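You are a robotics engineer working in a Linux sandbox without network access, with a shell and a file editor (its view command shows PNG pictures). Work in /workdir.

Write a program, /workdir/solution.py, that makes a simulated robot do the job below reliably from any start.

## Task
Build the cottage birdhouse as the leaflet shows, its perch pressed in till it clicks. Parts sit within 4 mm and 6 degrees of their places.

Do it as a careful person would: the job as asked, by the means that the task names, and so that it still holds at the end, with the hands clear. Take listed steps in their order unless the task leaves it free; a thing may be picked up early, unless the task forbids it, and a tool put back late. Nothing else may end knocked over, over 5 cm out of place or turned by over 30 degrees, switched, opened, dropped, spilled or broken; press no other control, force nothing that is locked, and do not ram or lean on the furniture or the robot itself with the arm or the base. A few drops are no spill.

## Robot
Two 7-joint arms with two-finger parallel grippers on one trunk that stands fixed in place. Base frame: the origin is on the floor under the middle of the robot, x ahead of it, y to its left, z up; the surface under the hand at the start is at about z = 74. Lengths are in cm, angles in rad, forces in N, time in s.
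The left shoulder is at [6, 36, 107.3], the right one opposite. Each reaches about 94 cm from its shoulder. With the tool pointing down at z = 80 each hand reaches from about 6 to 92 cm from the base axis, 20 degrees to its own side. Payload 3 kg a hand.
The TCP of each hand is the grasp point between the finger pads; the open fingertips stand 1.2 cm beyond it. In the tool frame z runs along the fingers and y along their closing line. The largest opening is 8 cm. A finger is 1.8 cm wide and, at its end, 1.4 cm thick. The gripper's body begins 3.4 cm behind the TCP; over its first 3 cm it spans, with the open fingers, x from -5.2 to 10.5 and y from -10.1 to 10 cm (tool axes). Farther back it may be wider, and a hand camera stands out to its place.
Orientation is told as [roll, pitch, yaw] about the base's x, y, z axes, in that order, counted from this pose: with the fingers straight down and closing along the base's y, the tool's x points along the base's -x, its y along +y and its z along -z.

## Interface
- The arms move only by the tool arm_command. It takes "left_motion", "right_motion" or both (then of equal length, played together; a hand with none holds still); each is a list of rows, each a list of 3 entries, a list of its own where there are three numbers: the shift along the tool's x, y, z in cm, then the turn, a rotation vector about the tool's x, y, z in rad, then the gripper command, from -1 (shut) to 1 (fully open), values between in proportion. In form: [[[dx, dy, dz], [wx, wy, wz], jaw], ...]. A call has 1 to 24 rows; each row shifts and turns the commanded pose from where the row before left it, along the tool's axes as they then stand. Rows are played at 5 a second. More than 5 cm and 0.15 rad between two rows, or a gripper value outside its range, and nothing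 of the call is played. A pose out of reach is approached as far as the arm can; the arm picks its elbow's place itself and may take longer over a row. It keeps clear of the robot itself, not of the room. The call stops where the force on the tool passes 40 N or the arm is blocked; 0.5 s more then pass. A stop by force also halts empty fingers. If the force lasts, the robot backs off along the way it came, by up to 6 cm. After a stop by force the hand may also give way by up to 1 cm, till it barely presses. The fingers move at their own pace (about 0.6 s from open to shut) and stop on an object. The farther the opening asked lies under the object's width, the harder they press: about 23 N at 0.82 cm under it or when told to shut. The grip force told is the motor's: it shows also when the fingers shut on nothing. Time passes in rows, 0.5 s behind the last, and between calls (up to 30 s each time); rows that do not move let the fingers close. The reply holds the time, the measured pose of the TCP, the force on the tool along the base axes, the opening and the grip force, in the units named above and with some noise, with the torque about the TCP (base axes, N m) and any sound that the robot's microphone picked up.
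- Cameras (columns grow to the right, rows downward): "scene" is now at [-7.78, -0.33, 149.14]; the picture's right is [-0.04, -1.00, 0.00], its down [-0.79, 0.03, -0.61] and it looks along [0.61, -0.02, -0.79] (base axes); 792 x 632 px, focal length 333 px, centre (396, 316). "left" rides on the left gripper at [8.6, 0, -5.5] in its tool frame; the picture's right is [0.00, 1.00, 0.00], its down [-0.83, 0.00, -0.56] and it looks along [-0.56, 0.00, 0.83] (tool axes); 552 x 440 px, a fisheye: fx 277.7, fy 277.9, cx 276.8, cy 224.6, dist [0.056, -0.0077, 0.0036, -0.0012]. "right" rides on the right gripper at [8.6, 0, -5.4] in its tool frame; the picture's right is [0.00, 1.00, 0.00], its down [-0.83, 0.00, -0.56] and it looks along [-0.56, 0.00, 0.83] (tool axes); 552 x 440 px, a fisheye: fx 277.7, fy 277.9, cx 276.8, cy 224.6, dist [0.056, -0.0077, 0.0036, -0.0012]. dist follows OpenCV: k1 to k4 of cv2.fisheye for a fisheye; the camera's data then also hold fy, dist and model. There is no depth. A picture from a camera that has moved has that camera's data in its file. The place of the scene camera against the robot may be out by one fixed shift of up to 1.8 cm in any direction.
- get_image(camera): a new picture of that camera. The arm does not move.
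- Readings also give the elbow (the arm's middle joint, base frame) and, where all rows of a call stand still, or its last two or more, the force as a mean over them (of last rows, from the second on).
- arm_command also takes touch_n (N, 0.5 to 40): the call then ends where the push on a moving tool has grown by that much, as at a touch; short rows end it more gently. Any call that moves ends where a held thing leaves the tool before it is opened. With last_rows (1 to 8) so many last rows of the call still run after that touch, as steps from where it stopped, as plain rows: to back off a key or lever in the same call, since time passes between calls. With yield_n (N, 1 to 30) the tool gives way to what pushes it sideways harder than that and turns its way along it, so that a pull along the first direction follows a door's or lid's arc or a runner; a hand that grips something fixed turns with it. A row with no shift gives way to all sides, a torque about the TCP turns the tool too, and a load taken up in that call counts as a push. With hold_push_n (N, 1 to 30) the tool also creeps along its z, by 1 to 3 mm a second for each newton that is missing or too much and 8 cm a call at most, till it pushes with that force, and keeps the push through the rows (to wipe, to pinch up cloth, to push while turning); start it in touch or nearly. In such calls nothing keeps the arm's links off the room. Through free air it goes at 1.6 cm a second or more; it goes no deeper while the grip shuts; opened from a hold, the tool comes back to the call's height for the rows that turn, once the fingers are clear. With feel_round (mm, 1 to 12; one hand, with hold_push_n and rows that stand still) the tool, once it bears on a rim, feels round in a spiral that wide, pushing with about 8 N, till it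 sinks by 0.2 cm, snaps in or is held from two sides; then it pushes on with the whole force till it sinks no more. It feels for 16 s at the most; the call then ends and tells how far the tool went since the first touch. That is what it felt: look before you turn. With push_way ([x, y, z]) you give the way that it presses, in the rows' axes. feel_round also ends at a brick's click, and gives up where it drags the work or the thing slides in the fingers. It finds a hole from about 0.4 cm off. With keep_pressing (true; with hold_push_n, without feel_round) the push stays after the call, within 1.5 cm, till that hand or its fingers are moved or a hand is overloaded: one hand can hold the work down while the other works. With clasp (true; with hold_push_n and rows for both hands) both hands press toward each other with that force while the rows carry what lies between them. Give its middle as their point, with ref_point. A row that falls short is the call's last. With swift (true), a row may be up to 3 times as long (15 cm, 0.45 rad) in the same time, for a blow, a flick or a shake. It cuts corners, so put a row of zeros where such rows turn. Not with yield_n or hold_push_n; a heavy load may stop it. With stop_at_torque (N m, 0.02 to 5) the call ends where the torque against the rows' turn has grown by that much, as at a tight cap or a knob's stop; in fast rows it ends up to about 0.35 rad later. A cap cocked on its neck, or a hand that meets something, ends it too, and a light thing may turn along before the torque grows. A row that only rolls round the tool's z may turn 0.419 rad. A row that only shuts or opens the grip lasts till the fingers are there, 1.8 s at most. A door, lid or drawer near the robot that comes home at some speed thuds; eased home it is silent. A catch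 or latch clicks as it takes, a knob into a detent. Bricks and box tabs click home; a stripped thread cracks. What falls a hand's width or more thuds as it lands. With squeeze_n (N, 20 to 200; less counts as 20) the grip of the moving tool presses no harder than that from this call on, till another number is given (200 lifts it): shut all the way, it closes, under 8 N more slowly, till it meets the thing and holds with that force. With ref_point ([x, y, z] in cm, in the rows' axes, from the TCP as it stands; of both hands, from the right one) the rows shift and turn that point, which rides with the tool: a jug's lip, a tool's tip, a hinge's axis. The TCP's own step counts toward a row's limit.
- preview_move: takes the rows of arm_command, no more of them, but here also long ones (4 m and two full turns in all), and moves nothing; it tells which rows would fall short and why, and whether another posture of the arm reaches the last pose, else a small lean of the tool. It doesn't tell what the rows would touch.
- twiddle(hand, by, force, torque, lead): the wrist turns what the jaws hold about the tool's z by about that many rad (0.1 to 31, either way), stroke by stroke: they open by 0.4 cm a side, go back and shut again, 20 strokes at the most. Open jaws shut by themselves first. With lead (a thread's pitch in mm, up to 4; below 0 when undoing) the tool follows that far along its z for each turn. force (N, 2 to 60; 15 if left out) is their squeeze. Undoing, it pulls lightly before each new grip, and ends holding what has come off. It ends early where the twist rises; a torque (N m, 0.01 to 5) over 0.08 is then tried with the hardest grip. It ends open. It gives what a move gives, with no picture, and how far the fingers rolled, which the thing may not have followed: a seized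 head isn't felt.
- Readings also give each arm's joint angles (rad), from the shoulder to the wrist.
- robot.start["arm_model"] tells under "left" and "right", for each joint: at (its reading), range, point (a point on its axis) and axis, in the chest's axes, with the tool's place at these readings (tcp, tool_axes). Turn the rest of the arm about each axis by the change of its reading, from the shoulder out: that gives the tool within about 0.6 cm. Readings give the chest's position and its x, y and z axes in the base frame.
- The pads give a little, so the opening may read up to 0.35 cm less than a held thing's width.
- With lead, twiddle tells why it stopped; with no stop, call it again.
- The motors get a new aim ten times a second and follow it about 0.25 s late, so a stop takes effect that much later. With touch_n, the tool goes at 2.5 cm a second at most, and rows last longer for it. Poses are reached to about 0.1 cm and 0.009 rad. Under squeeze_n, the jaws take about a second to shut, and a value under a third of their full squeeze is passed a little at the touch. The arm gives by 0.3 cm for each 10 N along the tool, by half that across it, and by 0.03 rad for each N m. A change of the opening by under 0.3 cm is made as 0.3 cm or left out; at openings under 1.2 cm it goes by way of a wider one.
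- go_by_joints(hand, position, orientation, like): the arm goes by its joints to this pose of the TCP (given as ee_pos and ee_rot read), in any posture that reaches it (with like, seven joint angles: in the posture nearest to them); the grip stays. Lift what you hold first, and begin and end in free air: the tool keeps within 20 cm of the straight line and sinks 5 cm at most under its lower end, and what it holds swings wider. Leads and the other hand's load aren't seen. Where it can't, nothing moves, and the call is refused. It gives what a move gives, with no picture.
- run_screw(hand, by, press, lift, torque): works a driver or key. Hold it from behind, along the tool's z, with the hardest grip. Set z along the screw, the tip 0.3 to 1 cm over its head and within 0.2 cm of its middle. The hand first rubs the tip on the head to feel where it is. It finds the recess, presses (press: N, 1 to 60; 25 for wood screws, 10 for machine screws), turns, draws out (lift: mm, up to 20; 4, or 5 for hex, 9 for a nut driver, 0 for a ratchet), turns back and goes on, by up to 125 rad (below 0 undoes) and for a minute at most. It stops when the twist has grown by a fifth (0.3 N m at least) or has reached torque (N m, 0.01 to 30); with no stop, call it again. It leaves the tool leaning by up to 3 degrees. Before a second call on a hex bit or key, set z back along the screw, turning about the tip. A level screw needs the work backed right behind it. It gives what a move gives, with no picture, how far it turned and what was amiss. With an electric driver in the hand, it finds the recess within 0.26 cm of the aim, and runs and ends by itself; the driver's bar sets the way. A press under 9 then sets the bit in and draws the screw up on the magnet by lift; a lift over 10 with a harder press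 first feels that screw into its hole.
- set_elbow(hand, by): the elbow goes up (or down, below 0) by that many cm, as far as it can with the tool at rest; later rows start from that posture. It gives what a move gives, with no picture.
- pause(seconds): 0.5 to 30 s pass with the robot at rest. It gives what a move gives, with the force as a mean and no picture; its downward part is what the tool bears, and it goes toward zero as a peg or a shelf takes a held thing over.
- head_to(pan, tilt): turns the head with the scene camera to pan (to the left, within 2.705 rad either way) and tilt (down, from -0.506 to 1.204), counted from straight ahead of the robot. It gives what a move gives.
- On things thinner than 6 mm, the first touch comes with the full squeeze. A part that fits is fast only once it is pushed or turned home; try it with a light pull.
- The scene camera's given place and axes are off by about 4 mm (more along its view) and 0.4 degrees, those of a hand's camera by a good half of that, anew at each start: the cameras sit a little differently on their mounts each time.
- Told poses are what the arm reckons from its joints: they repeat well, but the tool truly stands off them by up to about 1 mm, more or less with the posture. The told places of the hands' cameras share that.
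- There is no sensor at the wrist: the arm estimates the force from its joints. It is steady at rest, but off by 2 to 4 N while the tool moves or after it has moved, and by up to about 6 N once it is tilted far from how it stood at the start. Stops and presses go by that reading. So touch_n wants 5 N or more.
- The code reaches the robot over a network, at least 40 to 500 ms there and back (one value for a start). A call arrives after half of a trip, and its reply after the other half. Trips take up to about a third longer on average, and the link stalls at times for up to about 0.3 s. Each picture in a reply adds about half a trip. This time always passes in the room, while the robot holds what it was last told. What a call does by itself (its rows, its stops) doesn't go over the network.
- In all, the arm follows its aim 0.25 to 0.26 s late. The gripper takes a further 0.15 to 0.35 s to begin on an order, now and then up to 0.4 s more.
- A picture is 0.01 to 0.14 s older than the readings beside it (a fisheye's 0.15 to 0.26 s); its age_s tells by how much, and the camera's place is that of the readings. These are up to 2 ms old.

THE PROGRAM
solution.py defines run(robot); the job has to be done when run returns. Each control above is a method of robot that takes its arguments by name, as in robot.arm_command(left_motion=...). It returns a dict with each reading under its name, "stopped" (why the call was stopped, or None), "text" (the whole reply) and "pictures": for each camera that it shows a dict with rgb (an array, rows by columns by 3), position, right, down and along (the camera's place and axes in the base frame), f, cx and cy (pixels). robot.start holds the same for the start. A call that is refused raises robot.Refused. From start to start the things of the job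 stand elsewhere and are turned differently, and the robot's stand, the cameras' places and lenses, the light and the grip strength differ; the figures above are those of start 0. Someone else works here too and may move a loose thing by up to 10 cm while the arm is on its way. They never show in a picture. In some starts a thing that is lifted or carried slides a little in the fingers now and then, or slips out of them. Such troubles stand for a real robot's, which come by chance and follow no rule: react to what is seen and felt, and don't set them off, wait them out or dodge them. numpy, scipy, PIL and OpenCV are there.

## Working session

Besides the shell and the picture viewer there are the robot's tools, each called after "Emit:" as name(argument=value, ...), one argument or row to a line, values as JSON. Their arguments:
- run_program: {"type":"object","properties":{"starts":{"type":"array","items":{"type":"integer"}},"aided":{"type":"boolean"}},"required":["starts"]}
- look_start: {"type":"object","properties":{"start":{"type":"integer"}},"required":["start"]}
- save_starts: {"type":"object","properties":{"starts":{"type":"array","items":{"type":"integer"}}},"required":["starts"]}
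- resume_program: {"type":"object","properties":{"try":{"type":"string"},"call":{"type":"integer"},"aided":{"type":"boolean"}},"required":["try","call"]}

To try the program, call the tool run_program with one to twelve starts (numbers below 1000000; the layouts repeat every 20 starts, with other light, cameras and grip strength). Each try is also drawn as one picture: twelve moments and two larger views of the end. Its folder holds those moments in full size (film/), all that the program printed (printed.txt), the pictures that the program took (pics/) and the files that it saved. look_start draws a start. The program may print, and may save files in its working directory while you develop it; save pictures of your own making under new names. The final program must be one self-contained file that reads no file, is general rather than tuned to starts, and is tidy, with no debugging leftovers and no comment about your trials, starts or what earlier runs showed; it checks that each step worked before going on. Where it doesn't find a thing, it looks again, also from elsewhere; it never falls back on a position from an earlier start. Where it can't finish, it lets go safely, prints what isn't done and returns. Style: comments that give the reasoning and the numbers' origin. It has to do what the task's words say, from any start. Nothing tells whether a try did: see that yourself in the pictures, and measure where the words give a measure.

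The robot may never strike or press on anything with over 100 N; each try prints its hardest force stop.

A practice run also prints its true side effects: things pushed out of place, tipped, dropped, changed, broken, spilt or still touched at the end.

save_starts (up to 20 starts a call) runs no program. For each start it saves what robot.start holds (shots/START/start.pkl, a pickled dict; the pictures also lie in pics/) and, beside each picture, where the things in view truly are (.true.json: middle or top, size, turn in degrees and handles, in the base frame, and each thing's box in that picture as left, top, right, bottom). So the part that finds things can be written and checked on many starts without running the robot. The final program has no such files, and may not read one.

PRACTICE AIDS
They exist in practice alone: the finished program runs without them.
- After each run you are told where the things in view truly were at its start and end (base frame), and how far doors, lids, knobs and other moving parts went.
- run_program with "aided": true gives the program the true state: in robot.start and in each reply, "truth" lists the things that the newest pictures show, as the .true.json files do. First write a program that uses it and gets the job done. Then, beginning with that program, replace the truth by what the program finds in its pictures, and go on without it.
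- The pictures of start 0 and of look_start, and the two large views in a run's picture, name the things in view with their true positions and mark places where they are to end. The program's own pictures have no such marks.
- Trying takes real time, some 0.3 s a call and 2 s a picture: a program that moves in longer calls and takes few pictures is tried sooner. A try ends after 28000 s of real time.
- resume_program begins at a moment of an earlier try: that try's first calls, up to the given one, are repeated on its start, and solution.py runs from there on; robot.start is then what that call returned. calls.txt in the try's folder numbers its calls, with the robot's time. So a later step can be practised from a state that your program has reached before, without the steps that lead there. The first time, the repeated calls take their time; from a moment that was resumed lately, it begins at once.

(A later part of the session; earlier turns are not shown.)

```bash
cd /workdir; cat src/50_arm.py; cat src/40_find.py
```

```text
# ----------------------------------------------------------------------------------------------------------- arms

CAMERA = shift(8.565, 0, -5.445) @ turn(Y, -34.23 * DEG) @ turn(Z, 90 * DEG)   # a hand's camera, in the tool's frame


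def heading(T):
    """The yaw of a tool pose in the sense of tool_at, read from its closing line."""
    return np.arctan2(-T[0, 1], T[1, 1])


class Chain:
    """An arm's joints. For each small step the robot changes them as little as it can, so its posture can be foreseen."""

    # Balls that cover wrist and forearm: how far out along the sixth axis, how far back along the fifth, and radius.
    BALLS = np.array([(0, 0, 5.8), (8, 0, 5.5), (7.5, 9, 4.5), (5, 17, 5), (0, 22, 6.5), (0, 30, 6.5), (0, 38, 7)])

    def __init__(self, model, chest, sign):
        self.at, self.range, self.sign = np.array(model['at']), np.array(model['range']), sign
        points, axes = carry(chest, model['point']), unit(np.array(model['axis'])) @ chest[:3, :3].T
        self.shoulder = points[0]
        self.lines = np.stack([np.column_stack([points, np.ones(7)]), np.column_stack([axes, np.zeros(7)])], axis=-1)
        self.twists = np.zeros((7, 4, 4))
        self.twists[:, :3, :3], self.twists[:, :3, 3] = np.cross(np.eye(3), axes[:, None]), np.cross(points, axes)
        self.tool = chest @ frame(model['tcp'], model['tool_axes'])

    def forward(self, q):
        """The tool's pose, a point on each joint's axis, and that axis."""
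        angle = (q - self.at)[:, None, None]
        turns = np.eye(4) + np.sin(angle) * self.twists + (1 - np.cos(angle)) * self.twists @ self.twists
        frames = np.array(list(itertools.accumulate(turns, np.matmul)))
        lines = frames @ self.lines
        return frames[-1] @ self.tool, lines[:, :3, 0], lines[:, :3, 1]

    def balls(self, q):
        _, points, axes = self.forward(q)
        return points[4] + self.sign * self.BALLS[:, :2] @ [-axes[5], axes[4]]   # one arm mirrors the other

    def slack(self, q):
        """How far the joints are from their stops. With the elbow under 0.65 rad the arm is within 3 mm of stretched."""
        return min((q - self.range[:, 0]).min(), (self.range[:, 1] - q).min(), q[3] - 0.65)

    def strain(self, q):
        """A price for being near a stop or having the wrist stretched straight, where the arm follows less well."""
        return 12 * max(0.3 - self.slack(q), 0.4 - abs(q[5]), 0)

    def follow(self, q, poses):
        """The joint angles at each of the poses, which lie close together, or None if the arm can't go through them."""
        track = []
        for T in poses:
            for _ in range(10):              # Newton's steps; near a singular posture it takes several short ones
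                U, points, axes = self.forward(q)
                J = np.hstack([np.cross(axes, U[:3, 3] - points) / 100, axes])
                R = T[:3, :3] @ U[:3, :3].T
                error = np.concatenate([(T - U)[:3, 3] / 100, (R - R.T)[[2, 0, 1], [1, 2, 0]] / 2])
                change = J @ np.linalg.solve(J.T @ J + 1e-6 * np.eye(6), error)
                size = np.abs(change).max()
                q = q + change / max(size / 0.2, 1)
                if size < 0.05:
                    break
            if size >= 0.05 or self.slack(q) < -0.15:
                return None
            track.append(q)
        return track


def blend(A, B, share, winding=0):
    """The pose at that share of the way from A to B. The heading changes for itself, so that a level thing stays
    level; it goes the short way round, or with `winding` the long one."""
    a, b = heading(A), heading(B)
    swing = wrap(b - a)
    first = turn(Z, -a) @ A
    T = turn(Z, a + share * (swing - winding * np.copysign(2 * np.pi, swing))) @ first
    T = T @ turn(rotvec(inv(first) @ turn(Z, -b) @ B), share)
    T[:3, 3] = A[:3, 3] + share * (B[:3, 3] - A[:3, 3])
    return T


def extent(A, B):
    """The length of the way from A to B, and how far it turns at the most."""
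    a, b = heading(A), heading(B)
    return apart(A, B)[0], abs(wrap(b - a)) + apart(turn(Z, -a) @ A, turn(Z, -b) @ B)[1]


def stations(path):
    """Poses along a path, after its first one, 5 cm and 0.25 rad apart at the most."""
    counts = [1 + int(max(np.divide(extent(A, B), (5.0, 0.25)))) for A, B in zip(path, path[1:])]
    return [blend(A, B, k / n) for A, B, n in zip(path, path[1:], counts) for k in range(1, n + 1)]


# A way from one pose to another: its corners, (pose, joint angles) all along the part where it crosses over things, the
# joint angles at its end, and the strain on the joints.
Arch = collections.namedtuple('Arch', 'path crossing joints strain')


class Arm:
    """One arm with its hand. `aim` mirrors the commanded pose, from which the robot counts each row."""

    def __init__(self, robot, side):
        self.robot, self.side, self.reply = robot, side, robot.start
        self.sign = 1 if side == 'left' else -1
        self.aim, self.jaw = self.pose, 1.0
        self.mount = np.eye(4)               # correction of the camera's told place, found on the base
        self.load, self.width = None, 0.0    # the thing that it holds, and the opening that this leaves
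        self.calibrated, self.settled = False, True
        self.clicks = 0                      # how often a click was heard while it moved or waited
        chest = frame(robot.start['chest position'], robot.start['chest axes'])
        self.chain, self.postures = Chain(robot.start['arm_model'][side], chest, self.sign), {}
        # It waits off to its side, where its camera overlooks half the table and the scene camera sees past it.
        self.lookout = tool_at((47, 46 * self.sign, 110), -15 * DEG * self.sign, 22 * DEG)
        # The postures in which it may set out from there: the elbow straight up, or swung in or out by 30 to 50 degrees.
        seeds = [np.array([1.3 * side, -swing, -1.2 * side, 2.1, -0.6 * side * swing, 1.6, 0.6 * side * swing])
                 for side, swing in ((0, 0), (-1, 0.45), (1, 0.5), (-1, 0.75), (1, 0.8))]
        self.homes = [self.chain.follow(q, stations([self.chain.forward(q)[0], self.lookout]))[-1] for q in seeds]

    def note(self, reply):
        self.reply = reply
        self.clicks += any(line.startswith('heard') and ('snap' in line or 'click' in line)
                           for line in reply['text'].split('\n'))

    def reading(self, name):
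        return np.array(self.reply[f'{self.side}_{name}'], float)

    @property
    def pose(self):
        T = shift(*self.reading('ee_pos'))
        T[:3, :3] = Rotation.from_euler('xyz', self.reading('ee_rot')).as_matrix() @ DOWN[:3, :3]
        return T

    @property
    def opening(self):
        return round(float(self.reading('grip_width')), 1)

    @property
    def joints(self):
        return self.reading('joint angles')

    def lifted(self, T, height):
        """T, raised to `height` as far as the arm reaches. By its model, the wrist's middle lies 20.7 behind the TCP
        and 8.8 aside, and gets 72 from the shoulder."""
        for rise in np.arange(height - T[2, 3], 0, -1.0):
            wrist = carry(raised(T, rise), (0, 0, -20.7)) - self.chain.shoulder
            if np.linalg.norm(wrist - 8.8 * unit(wrist - T[:3, 2] * (wrist @ T[:3, 2]))) < 71:
                return raised(T, rise)
        return T

    def arch(self, q, start, goal, height):
        """The way up from `start`, across at `height` and down to `goal`, or None. It turns the short way round,
        unless the last joint gets near its stop and the long way is better."""
        A, B, best = self.lifted(start, height), self.lifted(goal, height), None
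        for winding in (0, 1):
            if winding and (best and best.strain < 1.2 or abs(wrap(heading(B) - heading(A))) < 60 * DEG):
                break
            M = self.lifted(blend(A, B, 0.5, winding), height)
            path = [A, B] if max(apart(M, blend(A, B, 0.5))) < 0.5 else [A, M, B]
            up, across, down = stations([start, A]), stations(path), stations([B, goal])
            track = self.chain.follow(q, up + across + down)
            if track:
                strain = max(12 * (0.3 - min(map(self.chain.slack, track[len(up):]))), self.chain.strain(track[-1]))
                if best is None or strain < best.strain - 0.6:
                    best = Arch(path, list(zip(across, track[len(up):])), track[-1], strain)
        return best

    def posture(self, T, home=0):
        """The joint angles in which the arm would come down to T from its lookout, or None if it would be cramped."""
        key = T.round(2).tobytes(), home
        if key not in self.postures:
            arch = self.arch(self.homes[home], self.lookout, T, T[2, 3] + 8)
            self.postures[key] = arch.joints if arch and arch.strain < 3 else None
        return self.postures[key]

    def rows(self, poses):
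        """One row for each pose, and the commanded pose after them."""
        rows, aim = [], self.aim
        for T in poses:
            d = inv(aim) @ T
            d = np.r_[d[:3, 3].round(2), rotvec(d).round(4)]       # the robot takes shifts in steps of 0.01 cm
            rows.append([d[:3].tolist(), d[3:].tolist(), self.jaw])
            aim = aim @ step(d)
        return {f'{self.side}_motion': rows}, aim

    def go_home(self, home):
        """Goes by its joints to the lookout, and into one of its postures there."""
        angles = Rotation.from_matrix(self.lookout[:3, :3] @ DOWN[:3, :3]).as_euler('xyz')
        self.reply = self.robot.go_by_joints(hand=self.side, position=self.lookout[:3, 3].tolist(),
                                             orientation=angles.tolist(), like=self.homes[home].tolist())
        self.aim, self.settled = self.pose if self.reply['stopped'] else self.lookout, False

    def play(self, poses, **options):
        """Sends one row for each pose. Returns why the call was stopped, or None."""
        rows, aim = self.rows(poses)
        self.note(self.robot.arm_command(**rows, **options))
        self.aim, self.settled = self.pose if self.reply['stopped'] else aim, False
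        if self.load and ('left the tool' in (self.reply['stopped'] or '') or self.opening < self.width - 0.45):
            thing, self.load = self.load, None
            thing.put(thing.pose)
            raise Lost(thing, 'has slipped out of the fingers')
        return self.reply['stopped']

    def glide(self, T, speed, **options):
        """Goes straight to T at `speed` cm a row at most, easing in and out. Returns why it was stopped, or None."""
        start, (distance, angle) = self.aim, extent(self.aim, T)
        rows = max(distance / speed, angle / (0.032 * max(speed, 1)))
        calls = max(1, int(np.ceil(rows / 19)))
        n = int(np.ceil(rows / calls))
        pace = np.array([0.3, 0.7] + [1.0] * (n - 2) + [0.6, 0.3, 0.1] if n >= 2 else [0.5, 0.5])
        for call in range(calls):
            stopped = self.play([blend(start, T, s) for s in (call + np.cumsum(pace) / pace.sum()) / calls], **options)
            if stopped:
                return stopped
        return None

    def go(self, T, speed=4.0, slack=0.5, **options):
        """A move that has to arrive within `slack`."""
        for _ in range(2):
            stopped = self.glide(T, speed, **options) if max(apart(self.aim, T)) > 0.005 else None
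            distance, angle = apart(self.pose, T)
            if distance > 0.5 or angle > 0.05:
                self.aim = self.pose
            if stopped or distance < slack and angle < slack / 10:
                break
        if stopped or distance > slack or angle > slack / 10:
            raise Trouble(f'the {self.side} hand fell {distance:.1f} cm and {angle:.2f} rad short: {stopped}')

    def settle(self, T):
        """A fine move. The arm leaves out turns under 0.009 rad, so the last row is made a larger one."""
        self.go(T @ turn(Z, 0.035), 1.0, touch_n=10)
        self.play([T, T])

    def feel(self, way, length, speed, force):
        """Moves along `way` till it has gone `length` or meets `force`. Returns how much is left of that length."""
        goal = self.pose[:3, 3] + length * way
        self.glide(shift(*(length * way)) @ self.aim, speed, touch_n=force)
        return (goal - self.pose[:3, 3]) @ way

    def feel_round(self, way, force):
        """Lets the robot push along `way` and feel for a hole in a spiral, 4 mm wide."""
        self.play([self.aim] * 3, hold_push_n=force, feel_round=4, push_way=(way @ self.aim[:3, :3]).round(3).tolist())
        self.aim = self.pose

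    def set_jaws(self, opening):
        """Sets the opening, in cm, for the rows to come; 0 shuts the jaws with their full force."""
        self.jaw = float(np.clip(opening / 4 - 1, -1, 1))

    def grip(self, opening):
        self.set_jaws(opening)
        self.play([self.aim] * 4)            # the jaws take up to 0.75 s to begin and 0.6 s to travel

    def look(self):
        if not self.settled:                 # the picture is up to 0.26 s old, so the arm has to have rested that long
            self.note(self.robot.pause(seconds=0.5))
            self.settled = True
        view = View(self.robot.get_image(camera=self.side)['pictures'][self.side])
        # The camera's axes are told more finely than the tool's, but its place may be 2 mm off the arm's reckoning.
        view.arm, view.tool = self, view.pose @ inv(CAMERA)
        view.tool[:3, 3] = self.pose[:3, 3]
        view.pose = view.tool @ CAMERA @ self.mount
        view.screens = [(fingers(self.opening), view.tool), (PALM, view.tool)]
        return view

    def eye_on(self, point, distance, yaw, lean):
        """The tool pose from which the camera has `point` in the middle of its picture."""
        T = tool_at((0, 0, 0), yaw, lean)
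        return shift(*(point - carry(T @ CAMERA, (0, 0, distance)))) @ T


# -------------------------------------------------------------------------------------------------- finding things

# Each colour as ranges of log(red / green), log(blue / green) and log(green), all counted from the table's brown. That
# takes out the light's and the camera's cast. The ranges lie round what the parts show, with room for shade.
COLOURS = {'table': ((-0.16, 0.16), (-0.2, 0.2), (-1.0, 0.7)), 'green': ((-1.3, -0.65), (-0.45, 0.25), (-0.4, 3)),
           'blue': ((-1.4, -0.65), (0.42, 1.4), (-0.4, 3)), 'white': ((-0.66, -0.18), (0.06, 0.8), (0.2, 3)),
           'red': ((0.6, 2.0), (0.1, 1.3), (-2, 1)), 'yellow': ((-0.45, 0.25), (-2.5, -0.65), (-0.3, 3)),
           'seed': ((-0.5, -0.18), (-0.45, 0.17), (0.95, 3)), 'wood': ((-0.13, 0.25), (-0.65, -0.12), (0.2, 1.4)),
           'cork': ((-0.1, 0.33), (-0.85, -0.16), (-1.5, 1.3)),
           'rack': ((-0.08, 0.3), (-0.7, -0.17), (-0.7, 1.4)), 'peat': ((-0.32, -0.03), (0.09, 0.45), (-1.3, -0.15))}


def likeness(logs, colour):
    """For each pixel, from 0 to 1, how well it agrees with a colour."""
    low, high = np.array(COLOURS[colour], np.float32).T
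    return np.clip(0.5 + np.minimum(logs - low, high - logs) / np.float32([0.1, 0.12, 0.3]), 0, 1).min(axis=-1)


class Search:
    """Seeks things in one view by their colours and silhouettes."""

    def __init__(self, view, table=None):
        self.view, self.bounds, self.maps = view, table, {}
        light = cv2.GaussianBlur(view.light, (0, 0), 0.8) + 0.01
        logs = np.log(light / light[..., 1:2])[..., [0, 2, 1]]
        logs[..., 2] = np.log(light[..., 1])
        # The table's brown is the commonest one straight ahead; then its slow changes over the picture are followed.
        uv = view.project(np.mgrid[40:90, -50:50, TABLE:TABLE + 1].reshape(3, -1).T)
        ahead = logs[tuple(uv[view.shows(uv)].astype(int).T[::-1])]
        brown = ahead[(ahead[:, 0] > 0.3) & (ahead[:, 0] < 1.3) & (ahead[:, 1] < -0.3)]
        logs -= np.median(brown, axis=0) if len(brown) else 0
        self.bare = likeness(logs, 'table')
        drift = cv2.blur(logs * self.bare[..., None], (61, 61)) / (cv2.blur(self.bare, (61, 61))[..., None] + 0.02)
        self.logs = logs - drift
        self.open = np.ones(logs.shape[:2], np.uint8)              # the pixels that nothing else accounts for
        if table is not None:
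            rim = carry(shift(*table.mean(axis=0), TABLE), np.column_stack([
                rectangle(*(np.array(TABLE_SIZE) + 3)), np.zeros(4)]))
            rim = np.vstack([along(a, b, 2.0) for a, b in zip(rim, np.roll(rim, -1, axis=0))])
            self.open = cv2.fillPoly(self.open * 0, [view.project(rim).astype(np.int32)], 1)
        self.field = self.open

    def reopen(self, known, anywhere):
        """Leaves the table to the search, or the whole picture, but for what the hand and the known things hide.
        These are given as (shape, pose)."""
        self.open = self.field | anywhere
        for shape, pose in self.view.screens + known:
            self.cover(shape, pose)

    def like(self, colour):
        if colour not in self.maps:
            self.maps[colour] = likeness(self.logs, colour)
        return self.maps[colour]

    def table(self):
        """The table's nearest right and farthest left corner: where a rectangle of its size is most like it."""
        grid = np.stack(np.meshgrid(np.arange(10, 125.0), np.arange(-90, 90.0), [TABLE], indexing='ij'), axis=-1)[:, :, 0]
        like = sample(self.bare, self.view.project(grid)) - 0.3
        fits = cv2.matchTemplate(like, np.ones(TABLE_SIZE, np.float32), cv2.TM_CCORR)
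        corner = grid[np.unravel_index(fits.argmax(), fits.shape)][:2]
        return np.array([corner, corner + TABLE_SIZE])

    def paint(self, image, outlines, value, origin=(0, 0)):
        for uv in outlines:
            cv2.fillConvexPoly(image, cv2.convexHull(np.int32(16 * (uv - origin))), value, cv2.LINE_8, 4)

    def cover(self, shape, pose):
        """Takes a known thing out of the search. Its edges are drawn piece by piece, as a fisheye bends them."""
        free = np.ones_like(self.open)
        for solid in shape.solids:
            points = solid.corners[solid.hull.simplices]
            points = np.concatenate([points, (points + np.roll(points, 1, axis=1)) / 2], axis=1)
            self.paint(free, self.view.project(carry(pose, points)), 0)
        self.open &= cv2.erode(free, np.ones((5, 5), np.uint8))

    def overlap(self, shape, pose):
        """From 0 to 1, how well each of the shape's colours fills its silhouette and keeps within it. A second colour
        lies on top of the first, so it counts as far as the shape is seen from above."""
        above = np.clip((unit(carry(inv(pose), self.view.pose[:3, 3]) - shape.middle)[2] - 0.1) / 0.3, 0, 1)
        patches = shape.patches if above else shape.patches[:1]
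        outlines = [[self.view.project(carry(pose, s)) for s in solids] for _, solids in patches]
        uv = np.vstack([uv for patch in outlines for uv in patch])
        band = int(np.clip(0.15 * np.ptp(uv, axis=0).max(), 3, 8))
        low = np.maximum(uv.min(axis=0) - band, 0).astype(int)
        high = np.minimum(uv.max(axis=0) + band + 1, self.open.shape[::-1]).astype(int)
        if (high - low < 2 * band).any():
            return 0.0
        window = np.s_[low[1]:high[1], low[0]:high[0]]
        labels, shares, weights = np.zeros_like(self.open[window]), [], np.array([1, above][:len(patches)])
        for k, patch in enumerate(outlines):
            self.paint(labels, patch, k + 1, low)
        for k, (colour, _) in enumerate(patches):
            inside, like = np.uint8(labels == k + 1), self.like(colour)[window] * self.open[window]
            near = cv2.dilate(inside, np.ones((2 * band + 1, 2 * band + 1), np.uint8))
            area = (inside * (0.4 + 0.6 * self.open[window])).sum()            # what is hidden counts a little against
            shares.append(2 * (like * inside).sum() / (area + (like * near).sum() + 1))
        return np.prod(np.power(shares, weights / weights.sum()))

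    def seeds(self, shape, rest):
        """Places to start from, under the thickest clusters of each of the shape's colours: (place, pose about it)."""
        size = 0.4 * shape.radius * self.view.focal[0] / (1.2 * (self.view.pose[2, 3] - TABLE))
        for colour, solids in shape.patches:
            middle = carry(rest, np.vstack(solids).mean(axis=0))
            dense = cv2.GaussianBlur(self.like(colour) * self.open, (0, 0), np.clip(size, 1.5, 20))
            rows, columns = np.nonzero((dense == cv2.dilate(dense, np.ones((7, 7)))) & (dense > 0.03))
            for k in np.argsort(-dense[rows, columns])[:4]:
                sight = self.view.sight(np.array([columns[k], rows[k]]))
                if sight[2] < -0.2:
                    point = self.view.pose[:3, 3] + sight * (middle[2] - self.view.pose[2, 3]) / sight[2]
                    yield point, shift(*-middle) @ rest

    def sharpen(self, shape, pose):
        """Fits the edges of a shape that lies on the table, and of what stands in it. Returns support and pose."""
        parts, middle = [(shape, np.eye(4))] + shape.stock, carry(pose, shape.middle)

        def moved(x):
            return about(middle, flat(x[0], x[1], 0, x[2])) @ pose

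        subjects = [(self.view, part, self.view.screens + [(other, pose @ U) for other, U in parts if U is not T])
                    for part, T in parts]
        x, support = align(subjects, lambda x: [inv(self.view.pose) @ moved(x) @ T for _, T in parts],
                           [0.5, 0.5, 0.1], (4, 3, 2))
        return support.mean(), moved(x)


def agreement(shape, searches, place, rest):
    """How well the shape's silhouettes agree with all the views, from 0 to 1."""
    if shape is LEAFLET and np.abs(wrap(yaw_of(place) - shape.yaws)).min() > 10 * DEG:
        return 0.0
    if searches[0].bounds is not None and not within(carry(place @ rest, shape.corners)[:, :2], searches[0].bounds, -3):
        return 0.0
    return np.sqrt(np.mean([search.overlap(shape, place @ rest) ** 2 for search in searches]))


def climb(shape, searches, place, rest, freedoms):
    """Moves `place` along and about some of its six axes to where the agreement peaks: (agreement, place, rest)."""
    best, axes = agreement(shape, searches, place, rest), np.diag([1.0] * 3 + [1 / shape.radius] * 3)[list(freedoms)]
    # The longest stride is about the pitch of a rack, where the agreement has false peaks.
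    for stride in np.array([0.45, 0.16, 0.08, 0.04, 0.45, 0.08, 0.04, 0.02]) * max(shape.radius, 4):
        for _ in range(6):
            better, moved = max(((agreement(shape, searches, place @ step(d), rest), place @ step(d))
                                 for d in stride * np.vstack([axes, -axes])), key=lambda m: m[0])
            if better <= best:
                break
            best, place = better, moved
    return best, place, rest


def candidates(shape, searches, rests, count):
    """Where the shape may lie in one of these ways, the likeliest first: (agreement, place, pose about that place)."""
    starts = []
    for point, rest in (seed for search in searches for rest in rests for seed in search.seeds(shape, rest)):
        tries = [flat(*point, yaw) for yaw in (shape.yaws if abs(rest[2, 2]) > 0.99 else np.arange(0, 360, 15) * DEG)]
        starts += sorted(((agreement(shape, searches, place, rest), place, rest) for place in tries),
                         key=lambda t: -t[0])[:3]
    return sorted((climb(shape, searches, place, rest, (0, 1, 5))
                   for best, place, rest in sorted(starts, key=lambda t: -t[0])[:count] if best), key=lambda t: -t[0])


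def find(shape, searches):
    """The pose in which the shape, lying as it was laid out, best matches all the views; None if it matches none well."""
    for _, place, rest in candidates(shape, searches, shape.rests, 10)[:1]:
        search = max(searches, key=lambda s: s.overlap(shape, place @ rest))
        overlap = search.overlap(shape, place @ rest)
        if overlap < 0.45 or shape is LEAFLET:
            return place @ rest if overlap >= 0.45 else None
        # Some silhouettes hardly change with a quarter or half turn, as the base's and the perch's. The edges decide.
        tries = [place @ T @ rest for T in QUARTER_TURNS if search.overlap(shape, place @ T @ rest) > 0.8 * overlap]
        return max((search.sharpen(shape, T) for T in tries), key=lambda t: t[0])[1]
    return None


def find_fallen(shape, searches):
    """Poses in which a shape may have come to rest after a fall: for each of its sides the best at which it lies on
    the table, the best on the base or a rack, and the one that it reaches from there if it is free to lean."""
    found = [best for rest in shape.rests + shape.falls for height in (0, BLOCK)
             for best in candidates(shape, searches, [raised(rest, height)], 3)[:1]]
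    found = sorted(found, key=lambda t: -t[0])[:5]
    found += [climb(shape, searches, place, rest, range(6)) for _, place, rest in found]
    return [place @ rest for best, place, rest in found if best > 0.75 * max(f[0] for f in found)]
```

```bash
cd /workdir; cat src/60_bench.py
```

```text
# ----------------------------------------------------------------------------------------- knowing where things are

# How far a thing may be from where it is thought to be: a shift and a turn along the axes of what carries it.
LYING = (0.3, 0.3, 0.03, 0.002, 0.002, 0.03)           # on the table, it can only slide and turn
HELD = (0.05, 0.03, 0.03, 0.008, 0.005, 0.008)         # between the pads, it sits much as it was gripped,
SLID = (0.08, 0.03, 0.15, 0.008, 0.005, 0.008)         # unless it has slid along them
TURNED = (0.3, 0.03, 0.3, 0.008, 0.04, 0.008)          # or has turned about their closing line
PITCHED = (0.15, 0.15, 0.15, 0.06, 0.02, 0.06)         # or, if it is round, about another axis
SEATED = (0.05, 0.05, 0.03, 0.003, 0.003, 0.04)        # in its seat, it has only the joint's play
RACKED = (0.06, 0.04, 0.02, 0.025, 0.005, 0.008)       # the racks' slots let a part lean
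TUMBLED = (0.4, 0.4, 0.4, 0.1, 0.1, 0.1)               # after a fall, it may lean any way
KNOWN = (1e-4,) * 6
# The perch's press slides the house to its rear by up to 2 cm. A fit finds its way from about 1 cm off.
SLIPS = [shift(x, y) for y in (0, 0.8, 1.6, 2.4, -0.8, -1.6) for x in (0, 1, -1)]


class Bench:
    """The two arms, and what is known of the things on the table."""

    def __init__(self, robot):
        self.robot, self.things = robot, []
        self.left, self.right = self.arms = Arm(robot, 'left'), Arm(robot, 'right')
        self.base = self.table = None
        self.head_shift = np.zeros(3)        # correction of the scene camera's told place

    def every(self, shape):
        return [thing for thing in self.things if thing.shape is shape]

    def partner(self, arm):
        return self.left if arm is self.right else self.right

    def nearest(self, y, arms=()):
        """These arms, or both, with the one first that is handier at that y. The right one has a little more to do."""
        return sorted(arms or self.arms, key=lambda arm: -arm.sign * (y - 10))

    def riders(self, holder):
        return [thing for thing in self.things if thing.holder is holder]

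    def overview(self):
        view = View(self.robot.get_image(camera='scene')['pictures']['scene'])
        view.pose = shift(*self.head_shift) @ view.pose
        view.screens = [(shape, arm.pose) for arm in self.arms for shape in (HAND, fingers(arm.opening))]
        return view

    def lookouts(self):
        """Sets of views of the table: first from the side, then with each hand farther in and out."""
        self.park_both()
        yield [self.overview(), self.left.look(), self.right.look()]
        for arm, x, y in ((self.right, 48, -12), (self.right, 66, -30), (self.left, 52, 15), (self.right, 44, -55)):
            self.travel(arm, tool_at((x, y, 107), 0, 25 * DEG))
            view = arm.look()
            self.park(arm)
            yield [view]

    def survey(self):
        """Finds everything on the table: roughly at first, and again when the base's true place is known."""
        self.things, self.base = [], None
        self.take_stock()
        self.calibrate(self.nearest(self.base.middle[1])[0])
        self.things = [self.base]
        self.take_stock()

    def take_stock(self):
        """Finds what is not known yet. Large things go first, so that their colours can't pass for small ones."""
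        missing = [shape for shape in (BASE, ROOF, WALL_RACK, POST_RACK, FENCE_RACK, LEAFLET, CAKE, FINCH, PLUG, PERCH)
                   if not self.every(shape)]
        for views in self.lookouts():
            if len(views) > 1:
                self.set_head_right(*views)
            for shape in list(missing):
                pose = find(shape, self.searches(views, self.things))
                if pose is not None:
                    missing.remove(shape)
                    thing = Thing(shape, pose)
                    self.things += [thing] + [Thing(part, T, thing) for part, T in shape.stock]
            if not set(missing) - {LEAFLET}:
                self.base = self.every(BASE)[0]
                return
        raise Trouble('not found: ' + ', '.join(shape.name for shape in missing))

    def set_head_right(self, scene, *hands):
        """The scene camera may be 2 cm off its told place. The base, as the hands have seen it, shows by how much."""
        self.table = Search(scene).table()
        pose = self.base.pose if self.base else find(BASE, self.searches(hands, ()))
        if pose is not None:
            x, support = align([(scene, BASE, scene.screens)], lambda x: [inv(shift(*x) @ scene.pose) @ pose], [1, 1, 1],
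                               (10, 8, 5, 3, 2))
            if support[0] > 0.6:
                self.head_shift, scene.pose = self.head_shift + x, shift(*x) @ scene.pose
                self.table = Search(scene).table()

    def measure(self, views, spreads, reaches=(6, 4, 2, 2)):
        """Fits things to views; `spreads` maps each to how far off it may be. What rides on a thing goes with it.
        Returns for each the share of its edges that the two best views bear out, and its new pose in its holder."""
        things = list(spreads)
        frames = [np.eye(4) if thing.holder in self.arms else
                  shift(*carry(thing.local, (0, 0, 0) if thing.holder else thing.shape.middle)) for thing in things]

        def local(thing, x):
            if thing not in spreads:
                return thing.local
            k = things.index(thing)
            return frames[k] @ step(x[6 * k:6 * k + 6]) @ inv(frames[k]) @ thing.local

        def pose(thing, x, view):
            if thing.holder in self.arms:
                return (view.tool if thing.holder is view.arm else thing.holder.pose) @ local(thing, x)
            return local(thing, x) if thing.holder is None else pose(thing.holder, x, view) @ local(thing, x)

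        def screens(thing, view):
            eye, still = view.pose[:3, 3], np.zeros(6 * len(things))
            far = np.linalg.norm(thing.middle - eye) + thing.shape.radius
            hand = list(view.screens)
            if view.arm and thing.holder is view.arm:              # its ends show between the pads, so they get no margin
                hand[0] = fingers(round(view.arm.opening + 0.4, 1)), view.tool
            return hand + [(other.shape, pose(other, still, view)) for other in self.things
                           if other is not thing and np.linalg.norm(other.middle - eye) - other.shape.radius < far]

        pairs = list(itertools.product(things, views))
        x, support = align([(view, thing.shape, screens(thing, view)) for thing, view in pairs],
                           lambda x: [inv(view.pose) @ pose(thing, x, view) for thing, view in pairs],
                           np.concatenate(list(spreads.values())), reaches)
        support = np.sort(support.reshape(len(things), -1))[:, -2:].mean(axis=1)
        len(things) > 1 and dbg('fit', getattr(views[0], 'n', ''), *[f'| {t.name} {s:.2f} ' + ' '.join('%.2f' % v for v in x[6 * k:6 * k + 3]) + ' r ' + ' '.join('%d' % (1e3 * v) for v in x[6 * k + 3:6 * k + 6]) for k, (t, s) in enumerate(zip(things, support)) if spreads[t] is not KNOWN and (k < 2 or len(things) < 5 or s < .6)])  #dbg
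        return {thing: (support[k], local(thing, x)) for k, thing in enumerate(things)}

    def follow_base(self, view, riders=()):
        """Notes if the base has slid, with these parts on it. Its slots then pass for its front edge, and bear out up to
        0.7 of the edges. So a middling fit is begun again round about, and yields to a good and clearly better one."""
        start, tries = levelled(BASE, self.base.local), []
        for self.base.local in (start @ slip for slip in SLIPS):
            fits = self.measure([view], {self.base: LYING, **dict.fromkeys(riders, KNOWN)}, (14, 9, 5, 3, 2))
            support, pose = fits[self.base]
            if not tries or support > 0.7:
                tries.append((np.mean([fit[0] for fit in fits.values()]) + 0.12 * (not tries), pose))
            if support > 0.9:
                break
        self.base.local = levelled(BASE, max(tries, key=lambda t: t[0])[1])
        np.argmax([t[0] for t in tries]) and dbg('base slid', np.round([t[0] for t in tries], 2), (inv(start) @ self.base.local)[:2, 3])  #dbg

    def searches(self, views, known, anywhere=False):
        """The views, ready for a search by colours that leaves out what the `known` things hide."""
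        for view in views:
            view.search = view.search or Search(view, self.table)
            view.search.reopen([(thing.shape, thing.pose) for thing in known], anywhere)
        return [view.search for view in views]

    def lookalikes(self, thing):
        """The other things whose colours could pass for this one's."""
        def tints(shape):
            own = shape.patches[:1] if shape.stock else shape.patches
            return {'wood' if colour in ('cork', 'rack') else colour for colour, _ in own}
        return [other for other in self.things
                if other is not thing and (other.shape is LEAFLET or tints(other.shape) & tints(thing.shape))]

    def identify(self, thing, views):
        """Seeks a thing however it lies. Returns the support of its edges, the agreement of its colours, and its pose."""
        searches, fits = self.searches(views, self.lookalikes(thing)), [(0, 0, 0, None)]
        before = thing.local, thing.holder
        # It may as well have dropped back to where it came from, or to where it was going.
        for guess in find_fallen(thing.shape, searches) + [T for T in (thing.origin, thing.goal) if T is not None]:
            for T in [np.eye(4)] + thing.shape.mistakes:
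                thing.put(guess @ T)
                pose = levelled(thing.shape, self.measure(views, {thing: TUMBLED}, (8, 5, 3, 2))[thing][1])
                thing.put(pose)
                support, pose = self.measure(views, {thing: LYING}, (3, 2))[thing]
                colours = agreement(thing.shape, searches, pose, np.eye(4))
                fits.append((support + colours + 0.1 * (not leans(thing.shape, pose)), support, colours, pose))
        thing.local, thing.holder = before
        _DBG['fits'] = fits  #dbg
        return max(fits, key=lambda fit: fit[0])[1:]

    def locate(self, view, thing, bar=0.6):
        """Measures a thing together with what it stands in, or what stands in it: first as one, then each part for
        itself. Returns those of them that the picture shows; for that, the thing's edges and colours must reach `bar`."""
        whole = thing.holder or thing
        riders, before = self.riders(whole), whole.local
        turns = [np.eye(4)] + whole.shape.mistakes * (whole is not self.base)   # of the base, too little is seen for that
        starts = [levelled(whole.shape, before @ T) for T in turns]
        if whole is self.base and riders:
            self.follow_base(view)
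            if apart(whole.local, before)[0] > 0.3:
                starts.append(whole.local)
        else:                                                      # a silhouette leads from farther off than the edges do
            middle = shift(*carry(starts[0], whole.shape.middle))
            _, place, rest = climb(whole.shape, self.searches([view], self.lookalikes(whole), True), middle,
                                   inv(middle) @ starts[0], (0, 1, 5))
            if apart(place, middle)[0] < 2.6:                      # at half a rack's pitch, a part passes for the next
                starts += [levelled(whole.shape, place @ rest @ T) for T in turns]

        def colours(thing):
            return agreement(thing.shape, self.searches([view], self.lookalikes(thing), True), thing.pose, np.eye(4))

        for rider in riders:
            rider.local = rider.seat
        tries = []
        for whole.local in starts:
            fits = self.measure([view], {whole: LYING, **dict.fromkeys(riders, KNOWN)}, (12, 8, 5, 3, 2))
            whole.local = fits[whole][1]
            tries.append((np.mean([support for support, _ in fits.values()]) + 2 * colours(whole), fits))
        fits = max(tries, key=lambda t: t[0])[1]
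        whole.local = fits[whole][1]
        if riders:
            play = SEATED if whole is self.base else RACKED
            fits = self.measure([view], {whole: LYING, **dict.fromkeys(riders, play)}, (10, 6, 3, 2, 2))
            whole.local = fits[whole][1]
        if whole.shape.stock and thing is not whole:               # its top may lean farther than one fit reaches
            for lean in (0.03, -0.03):
                thing.local = thing.seat @ turn(X, lean)
                fits[thing] = max(fits[thing], self.measure([view], {thing: RACKED})[thing], key=lambda fit: fit[0])
        thing.local = fits[thing][1]
        # A part that is there shows at least 0.7 of its edges; its empty seat may show 0.4 of them, but not its colour.
        shown = {other: fits[other][0] > 0.5 for other in fits}
        shown[thing] = fits[thing][0] + min(0.4 * colours(thing), 0.3) > bar
        dbg('locate', getattr(view, 'n', ''), thing.name, round(fits[thing][0], 2), round(colours(thing), 2), np.round([t[0] for t in tries], 2), shown[thing])  #dbg
        for rider in riders:
            rider.local = fits[rider][1] if shown[rider] else rider.seat
        if not any(shown.values()):
            whole.local = before
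        elif whole.shape.turns is ANY_TURN:                        # the turn of a round thing can't be seen
            whole.local = whole.local @ turn(Z, -yaw_of(inv(before) @ whole.local))
        return [other for other in fits if shown[other]]

    def relocate(self, arm, thing):
        """Measures a thing; if it isn't where it was, it is sought. Tells whether it was found at the first look.
        A fit that has caught on the wrong edges reaches up to 0.8, so a thing that isn't plain to see is sought once."""
        whole = thing.holder or thing
        doubtful = whole is not self.base or not self.riders(whole)
        seen = self.locate(arm.look(), thing, 0.88 if doubtful and not whole.sought else 0.6)
        if thing not in seen:
            self.seek(thing if seen and (whole.sought or not doubtful) else whole)
        else:
            whole.sought = False
        return thing in seen

    def circle(self, arm, point, stations):
        """Views of a point from those of the stations, given as (yaw, lean, distance), that the hand can get to."""
        views = []
        for yaw, lean, distance in stations:
            for extra in (0, 5, 10):
                T = arm.eye_on(point, distance + extra, -arm.sign * yaw * DEG, lean * DEG)
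                if arm.posture(T) is not None and min(self.room(arm, T), self.arm_room(arm, arm.posture(T))) > 2.5:
                    self.travel(arm, T)
                    views.append(arm.look())
                    break
        return views

    def close_views(self, thing):
        """Views of where a thing is thought to be, from far enough to clear it however it stands."""
        views, point = [], np.r_[thing.middle[:2], TABLE + 2]
        for arm in sorted(self.arms, key=lambda arm: -arm.sign * (point[1] - 5)):
            if len(views) < 2 and not arm.load:
                self.park(self.partner(arm))
                if not arm.calibrated and thing is not self.base:
                    self.calibrate(arm)
                views += self.circle(arm, point, ((0, 25, 30), (-55, 0, 30), (55, 0, 30), (130, 10, 30)))
        return views

    def seek(self, thing):
        """Finds a thing that has fallen or been moved: round where it was last, or else anywhere on the table."""
        thing.put(flat(*thing.pose[:2, 3], 0, yaw_of(thing.pose)) @ thing.shape.rests[0])
        thing.lost = True
        for views in itertools.chain([self.close_views(thing)], self.lookouts()):
            for again in (True, False):
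                support, colours, pose = self.identify(thing, views) if views else (0, 0, None)
                dbg('seek', thing.name, [getattr(v, 'n', '') for v in views], round(support, 2), round(colours, 2), None if pose is None else (carry(pose, thing.shape.middle).round(1), pose[2, :3].round(2), levelled(thing.shape, pose) is not pose))  #dbg
                if colours < 0.3:
                    break
                thing.put(pose)
                if support > 0.5 and sum(np.linalg.norm(view.pose[:3, 3] - thing.middle) < 42 for view in views) > 1:
                    thing.lost, thing.sought = False, True
                    return
                views = self.close_views(thing) if again else []
        raise Lost(thing, 'is not to be found')

    def calibrate(self, arm):
        """Finds the true place of a hand's camera from views of the base that it takes from all sides. If the base is
        out of its reach as yet, the told place has to do for the time being."""
        views = self.circle(arm, self.base.pose[:3, 3].copy(), ((0, 10, 36), (0, 25, 22), (60, 15, 22), (120, 15, 22),
                                                                (170, 0, 28), (-60, 15, 22), (-90, -10, 28), (0, 0, 23)))
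        if len(views) > 2:
            if not self.locate(views[0], self.base):
                raise Lost(self.base)
            pose = levelled(BASE, self.base.pose)
            others = [(thing.shape, thing.pose) for thing in self.things if thing is not self.base]
            x, support = align([(view, BASE, view.screens + others) for view in views],
                               lambda x: [inv(view.pose @ step(x[6:])) @ pose @ step(x[:6]) for view in views],
                               (0.5, 0.5, 0.1, 0.002, 0.002, 0.03) + (0.3,) * 3 + (0.006,) * 3, (12, 8, 5, 3, 2, 2))
            dbg('calib', arm.side, x.round(3), support.round(2))  #dbg
            if np.median(support) < 0.6:
                raise Lost(self.base, f'does not agree with the views of the {arm.side} camera')
            self.base.local, arm.mount, arm.calibrated = pose @ step(x[:6]), arm.mount @ step(x[6:]), True
        self.park(arm)

    # ----------------------------------------------------------------------------------------------- moving about

    def obstacles(self, arm, spared=()):
        return [(t.shape, t.pose) for t in self.things if t not in spared and arm not in (t.holder, t.carrier)] + [
            (HAND, self.partner(arm).aim)]

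    def headroom(self, points):
        """How far points are from the table's top and from the porch's wall, which is 18 to 20 cm to its right."""
        return np.minimum(points[:, 2] - TABLE, points[:, 1] - (-70 if self.table is None else self.table[0, 1] - 16))

    def room(self, arm, tool, opening=None, spared=(), limit=3.0):
        """The least gap between the hand at `tool`, with what it holds, and all but the `spared` things."""
        bodies = [(HAND, tool), (fingers(arm.opening if opening is None else opening), tool)]
        if arm.load:
            bodies += [(t.shape, tool @ inv(arm.pose) @ t.pose) for t in [arm.load] + self.riders(arm.load)]
        return min(self.headroom(carry(tool, HAND.corners)).min(),
                   *(gap(*body, *other, limit) for other in self.obstacles(arm, spared) for body in bodies))

    def arm_room(self, arm, joints):
        """The same for wrist and forearm at these joint angles."""
        balls, radii, other, limit = arm.chain.balls(joints), Chain.BALLS[:, 2], self.partner(arm), 3.0
        post = np.hypot(*(balls - other.chain.shoulder).T[:2])     # the robot stops 22 cm short of the other arm's root
        gaps = [(cdist(carry(pose, shape.skin), balls) - radii).min() for shape, pose in self.obstacles(arm)
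                if (cdist([carry(pose, shape.middle)], balls) - radii).min() < shape.radius + limit]
        return min(limit, (self.headroom(balls) - radii).min(), post.min() - 22, *gaps,
                   (cdist(other.chain.balls(other.joints), balls) - radii - radii[:, None]).min())

    def way(self, arm, joints, start, goal, opening=None):
        """The lowest arch that clears everything by 2 cm, or a higher one if that spares the joints; else None."""
        best = None
        # Between a high and a low pose the way slopes, down to 8 cm over the low one. The arm reaches farther there.
        low, high = sorted([start[2, 3], goal[2, 3]])
        for height in np.arange(min(high, low + 8), 124, 2.0):
            arch = arm.arch(joints, start, goal, height)
            if arch and (best is None or arch.strain < best.strain - 0.6) and self.room(arm, arch.path[0], opening) > 2 \
                    and all(self.room(arm, T, opening) > 2 and self.arm_room(arm, q) > 1.5 for T, q in arch.crossing):
                best = arch
                if best.strain < 2:
                    break
        return best

    def follow(self, arm, arch, goal, opening=None):
        arm.go(arch.path[0], slack=1.5)
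        if opening is not None:
            arm.set_jaws(opening)
        for T in arch.path[1:]:
            arm.go(T, slack=1.5)
        arm.go(goal)
        dbg('joints', (arm.joints - arch.joints).round(2), round(arch.strain, 2)) if np.abs(arm.joints - arch.joints).max() > .25 else 0  #dbg

    def travel(self, arm, goal, opening=None):
        """Goes up, across and down to `goal`; if need be by way of the lookout, where it can change its posture."""
        arch = self.way(arm, arm.joints, arm.aim, goal, opening)
        if (arch is None or arch.strain > 3.6) and not (arm.load and arm.load is self.base):
            ways = [self.way(arm, q, arm.lookout, goal, opening) for q in arm.homes]
            strains = [way.strain if way else np.inf for way in ways]
            if min(strains) < (arch.strain - 1 if arch else np.inf):
                dbg('detour', arch and arch.strain, strains)  #dbg
                self.park(arm, int(np.argmin(strains)))
                arch = self.way(arm, arm.joints, arm.aim, goal, opening)
        if arch is None:
            raise Trouble(f'there is no clear way for the {arm.side} hand')
        self.follow(arm, arch, goal, opening)

    def park(self, arm, home=0):
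        """Takes a hand to its lookout. Turning to and fro lets the elbow wander, so that is set right there, too."""
        if max(apart(arm.aim, arm.lookout)) > 0.2:
            arch = self.way(arm, arm.joints, arm.aim, arm.lookout)
            try:
                if arch:
                    self.follow(arm, arch, arm.lookout)
            except Lost:
                raise
            except Trouble:
                arch = None
            if arch is None:                 # no straight way leads out of this posture, but one by the joints does
                arm.glide(arm.lifted(arm.aim, 112), 2.0, touch_n=10)
        if max(apart(arm.aim, arm.lookout)) > 0.2 or np.abs(arm.joints - arm.homes[home]).max() > 0.2:
            arm.go_home(home)

    def park_both(self):
        for arm in self.arms:
            self.park(arm)
```

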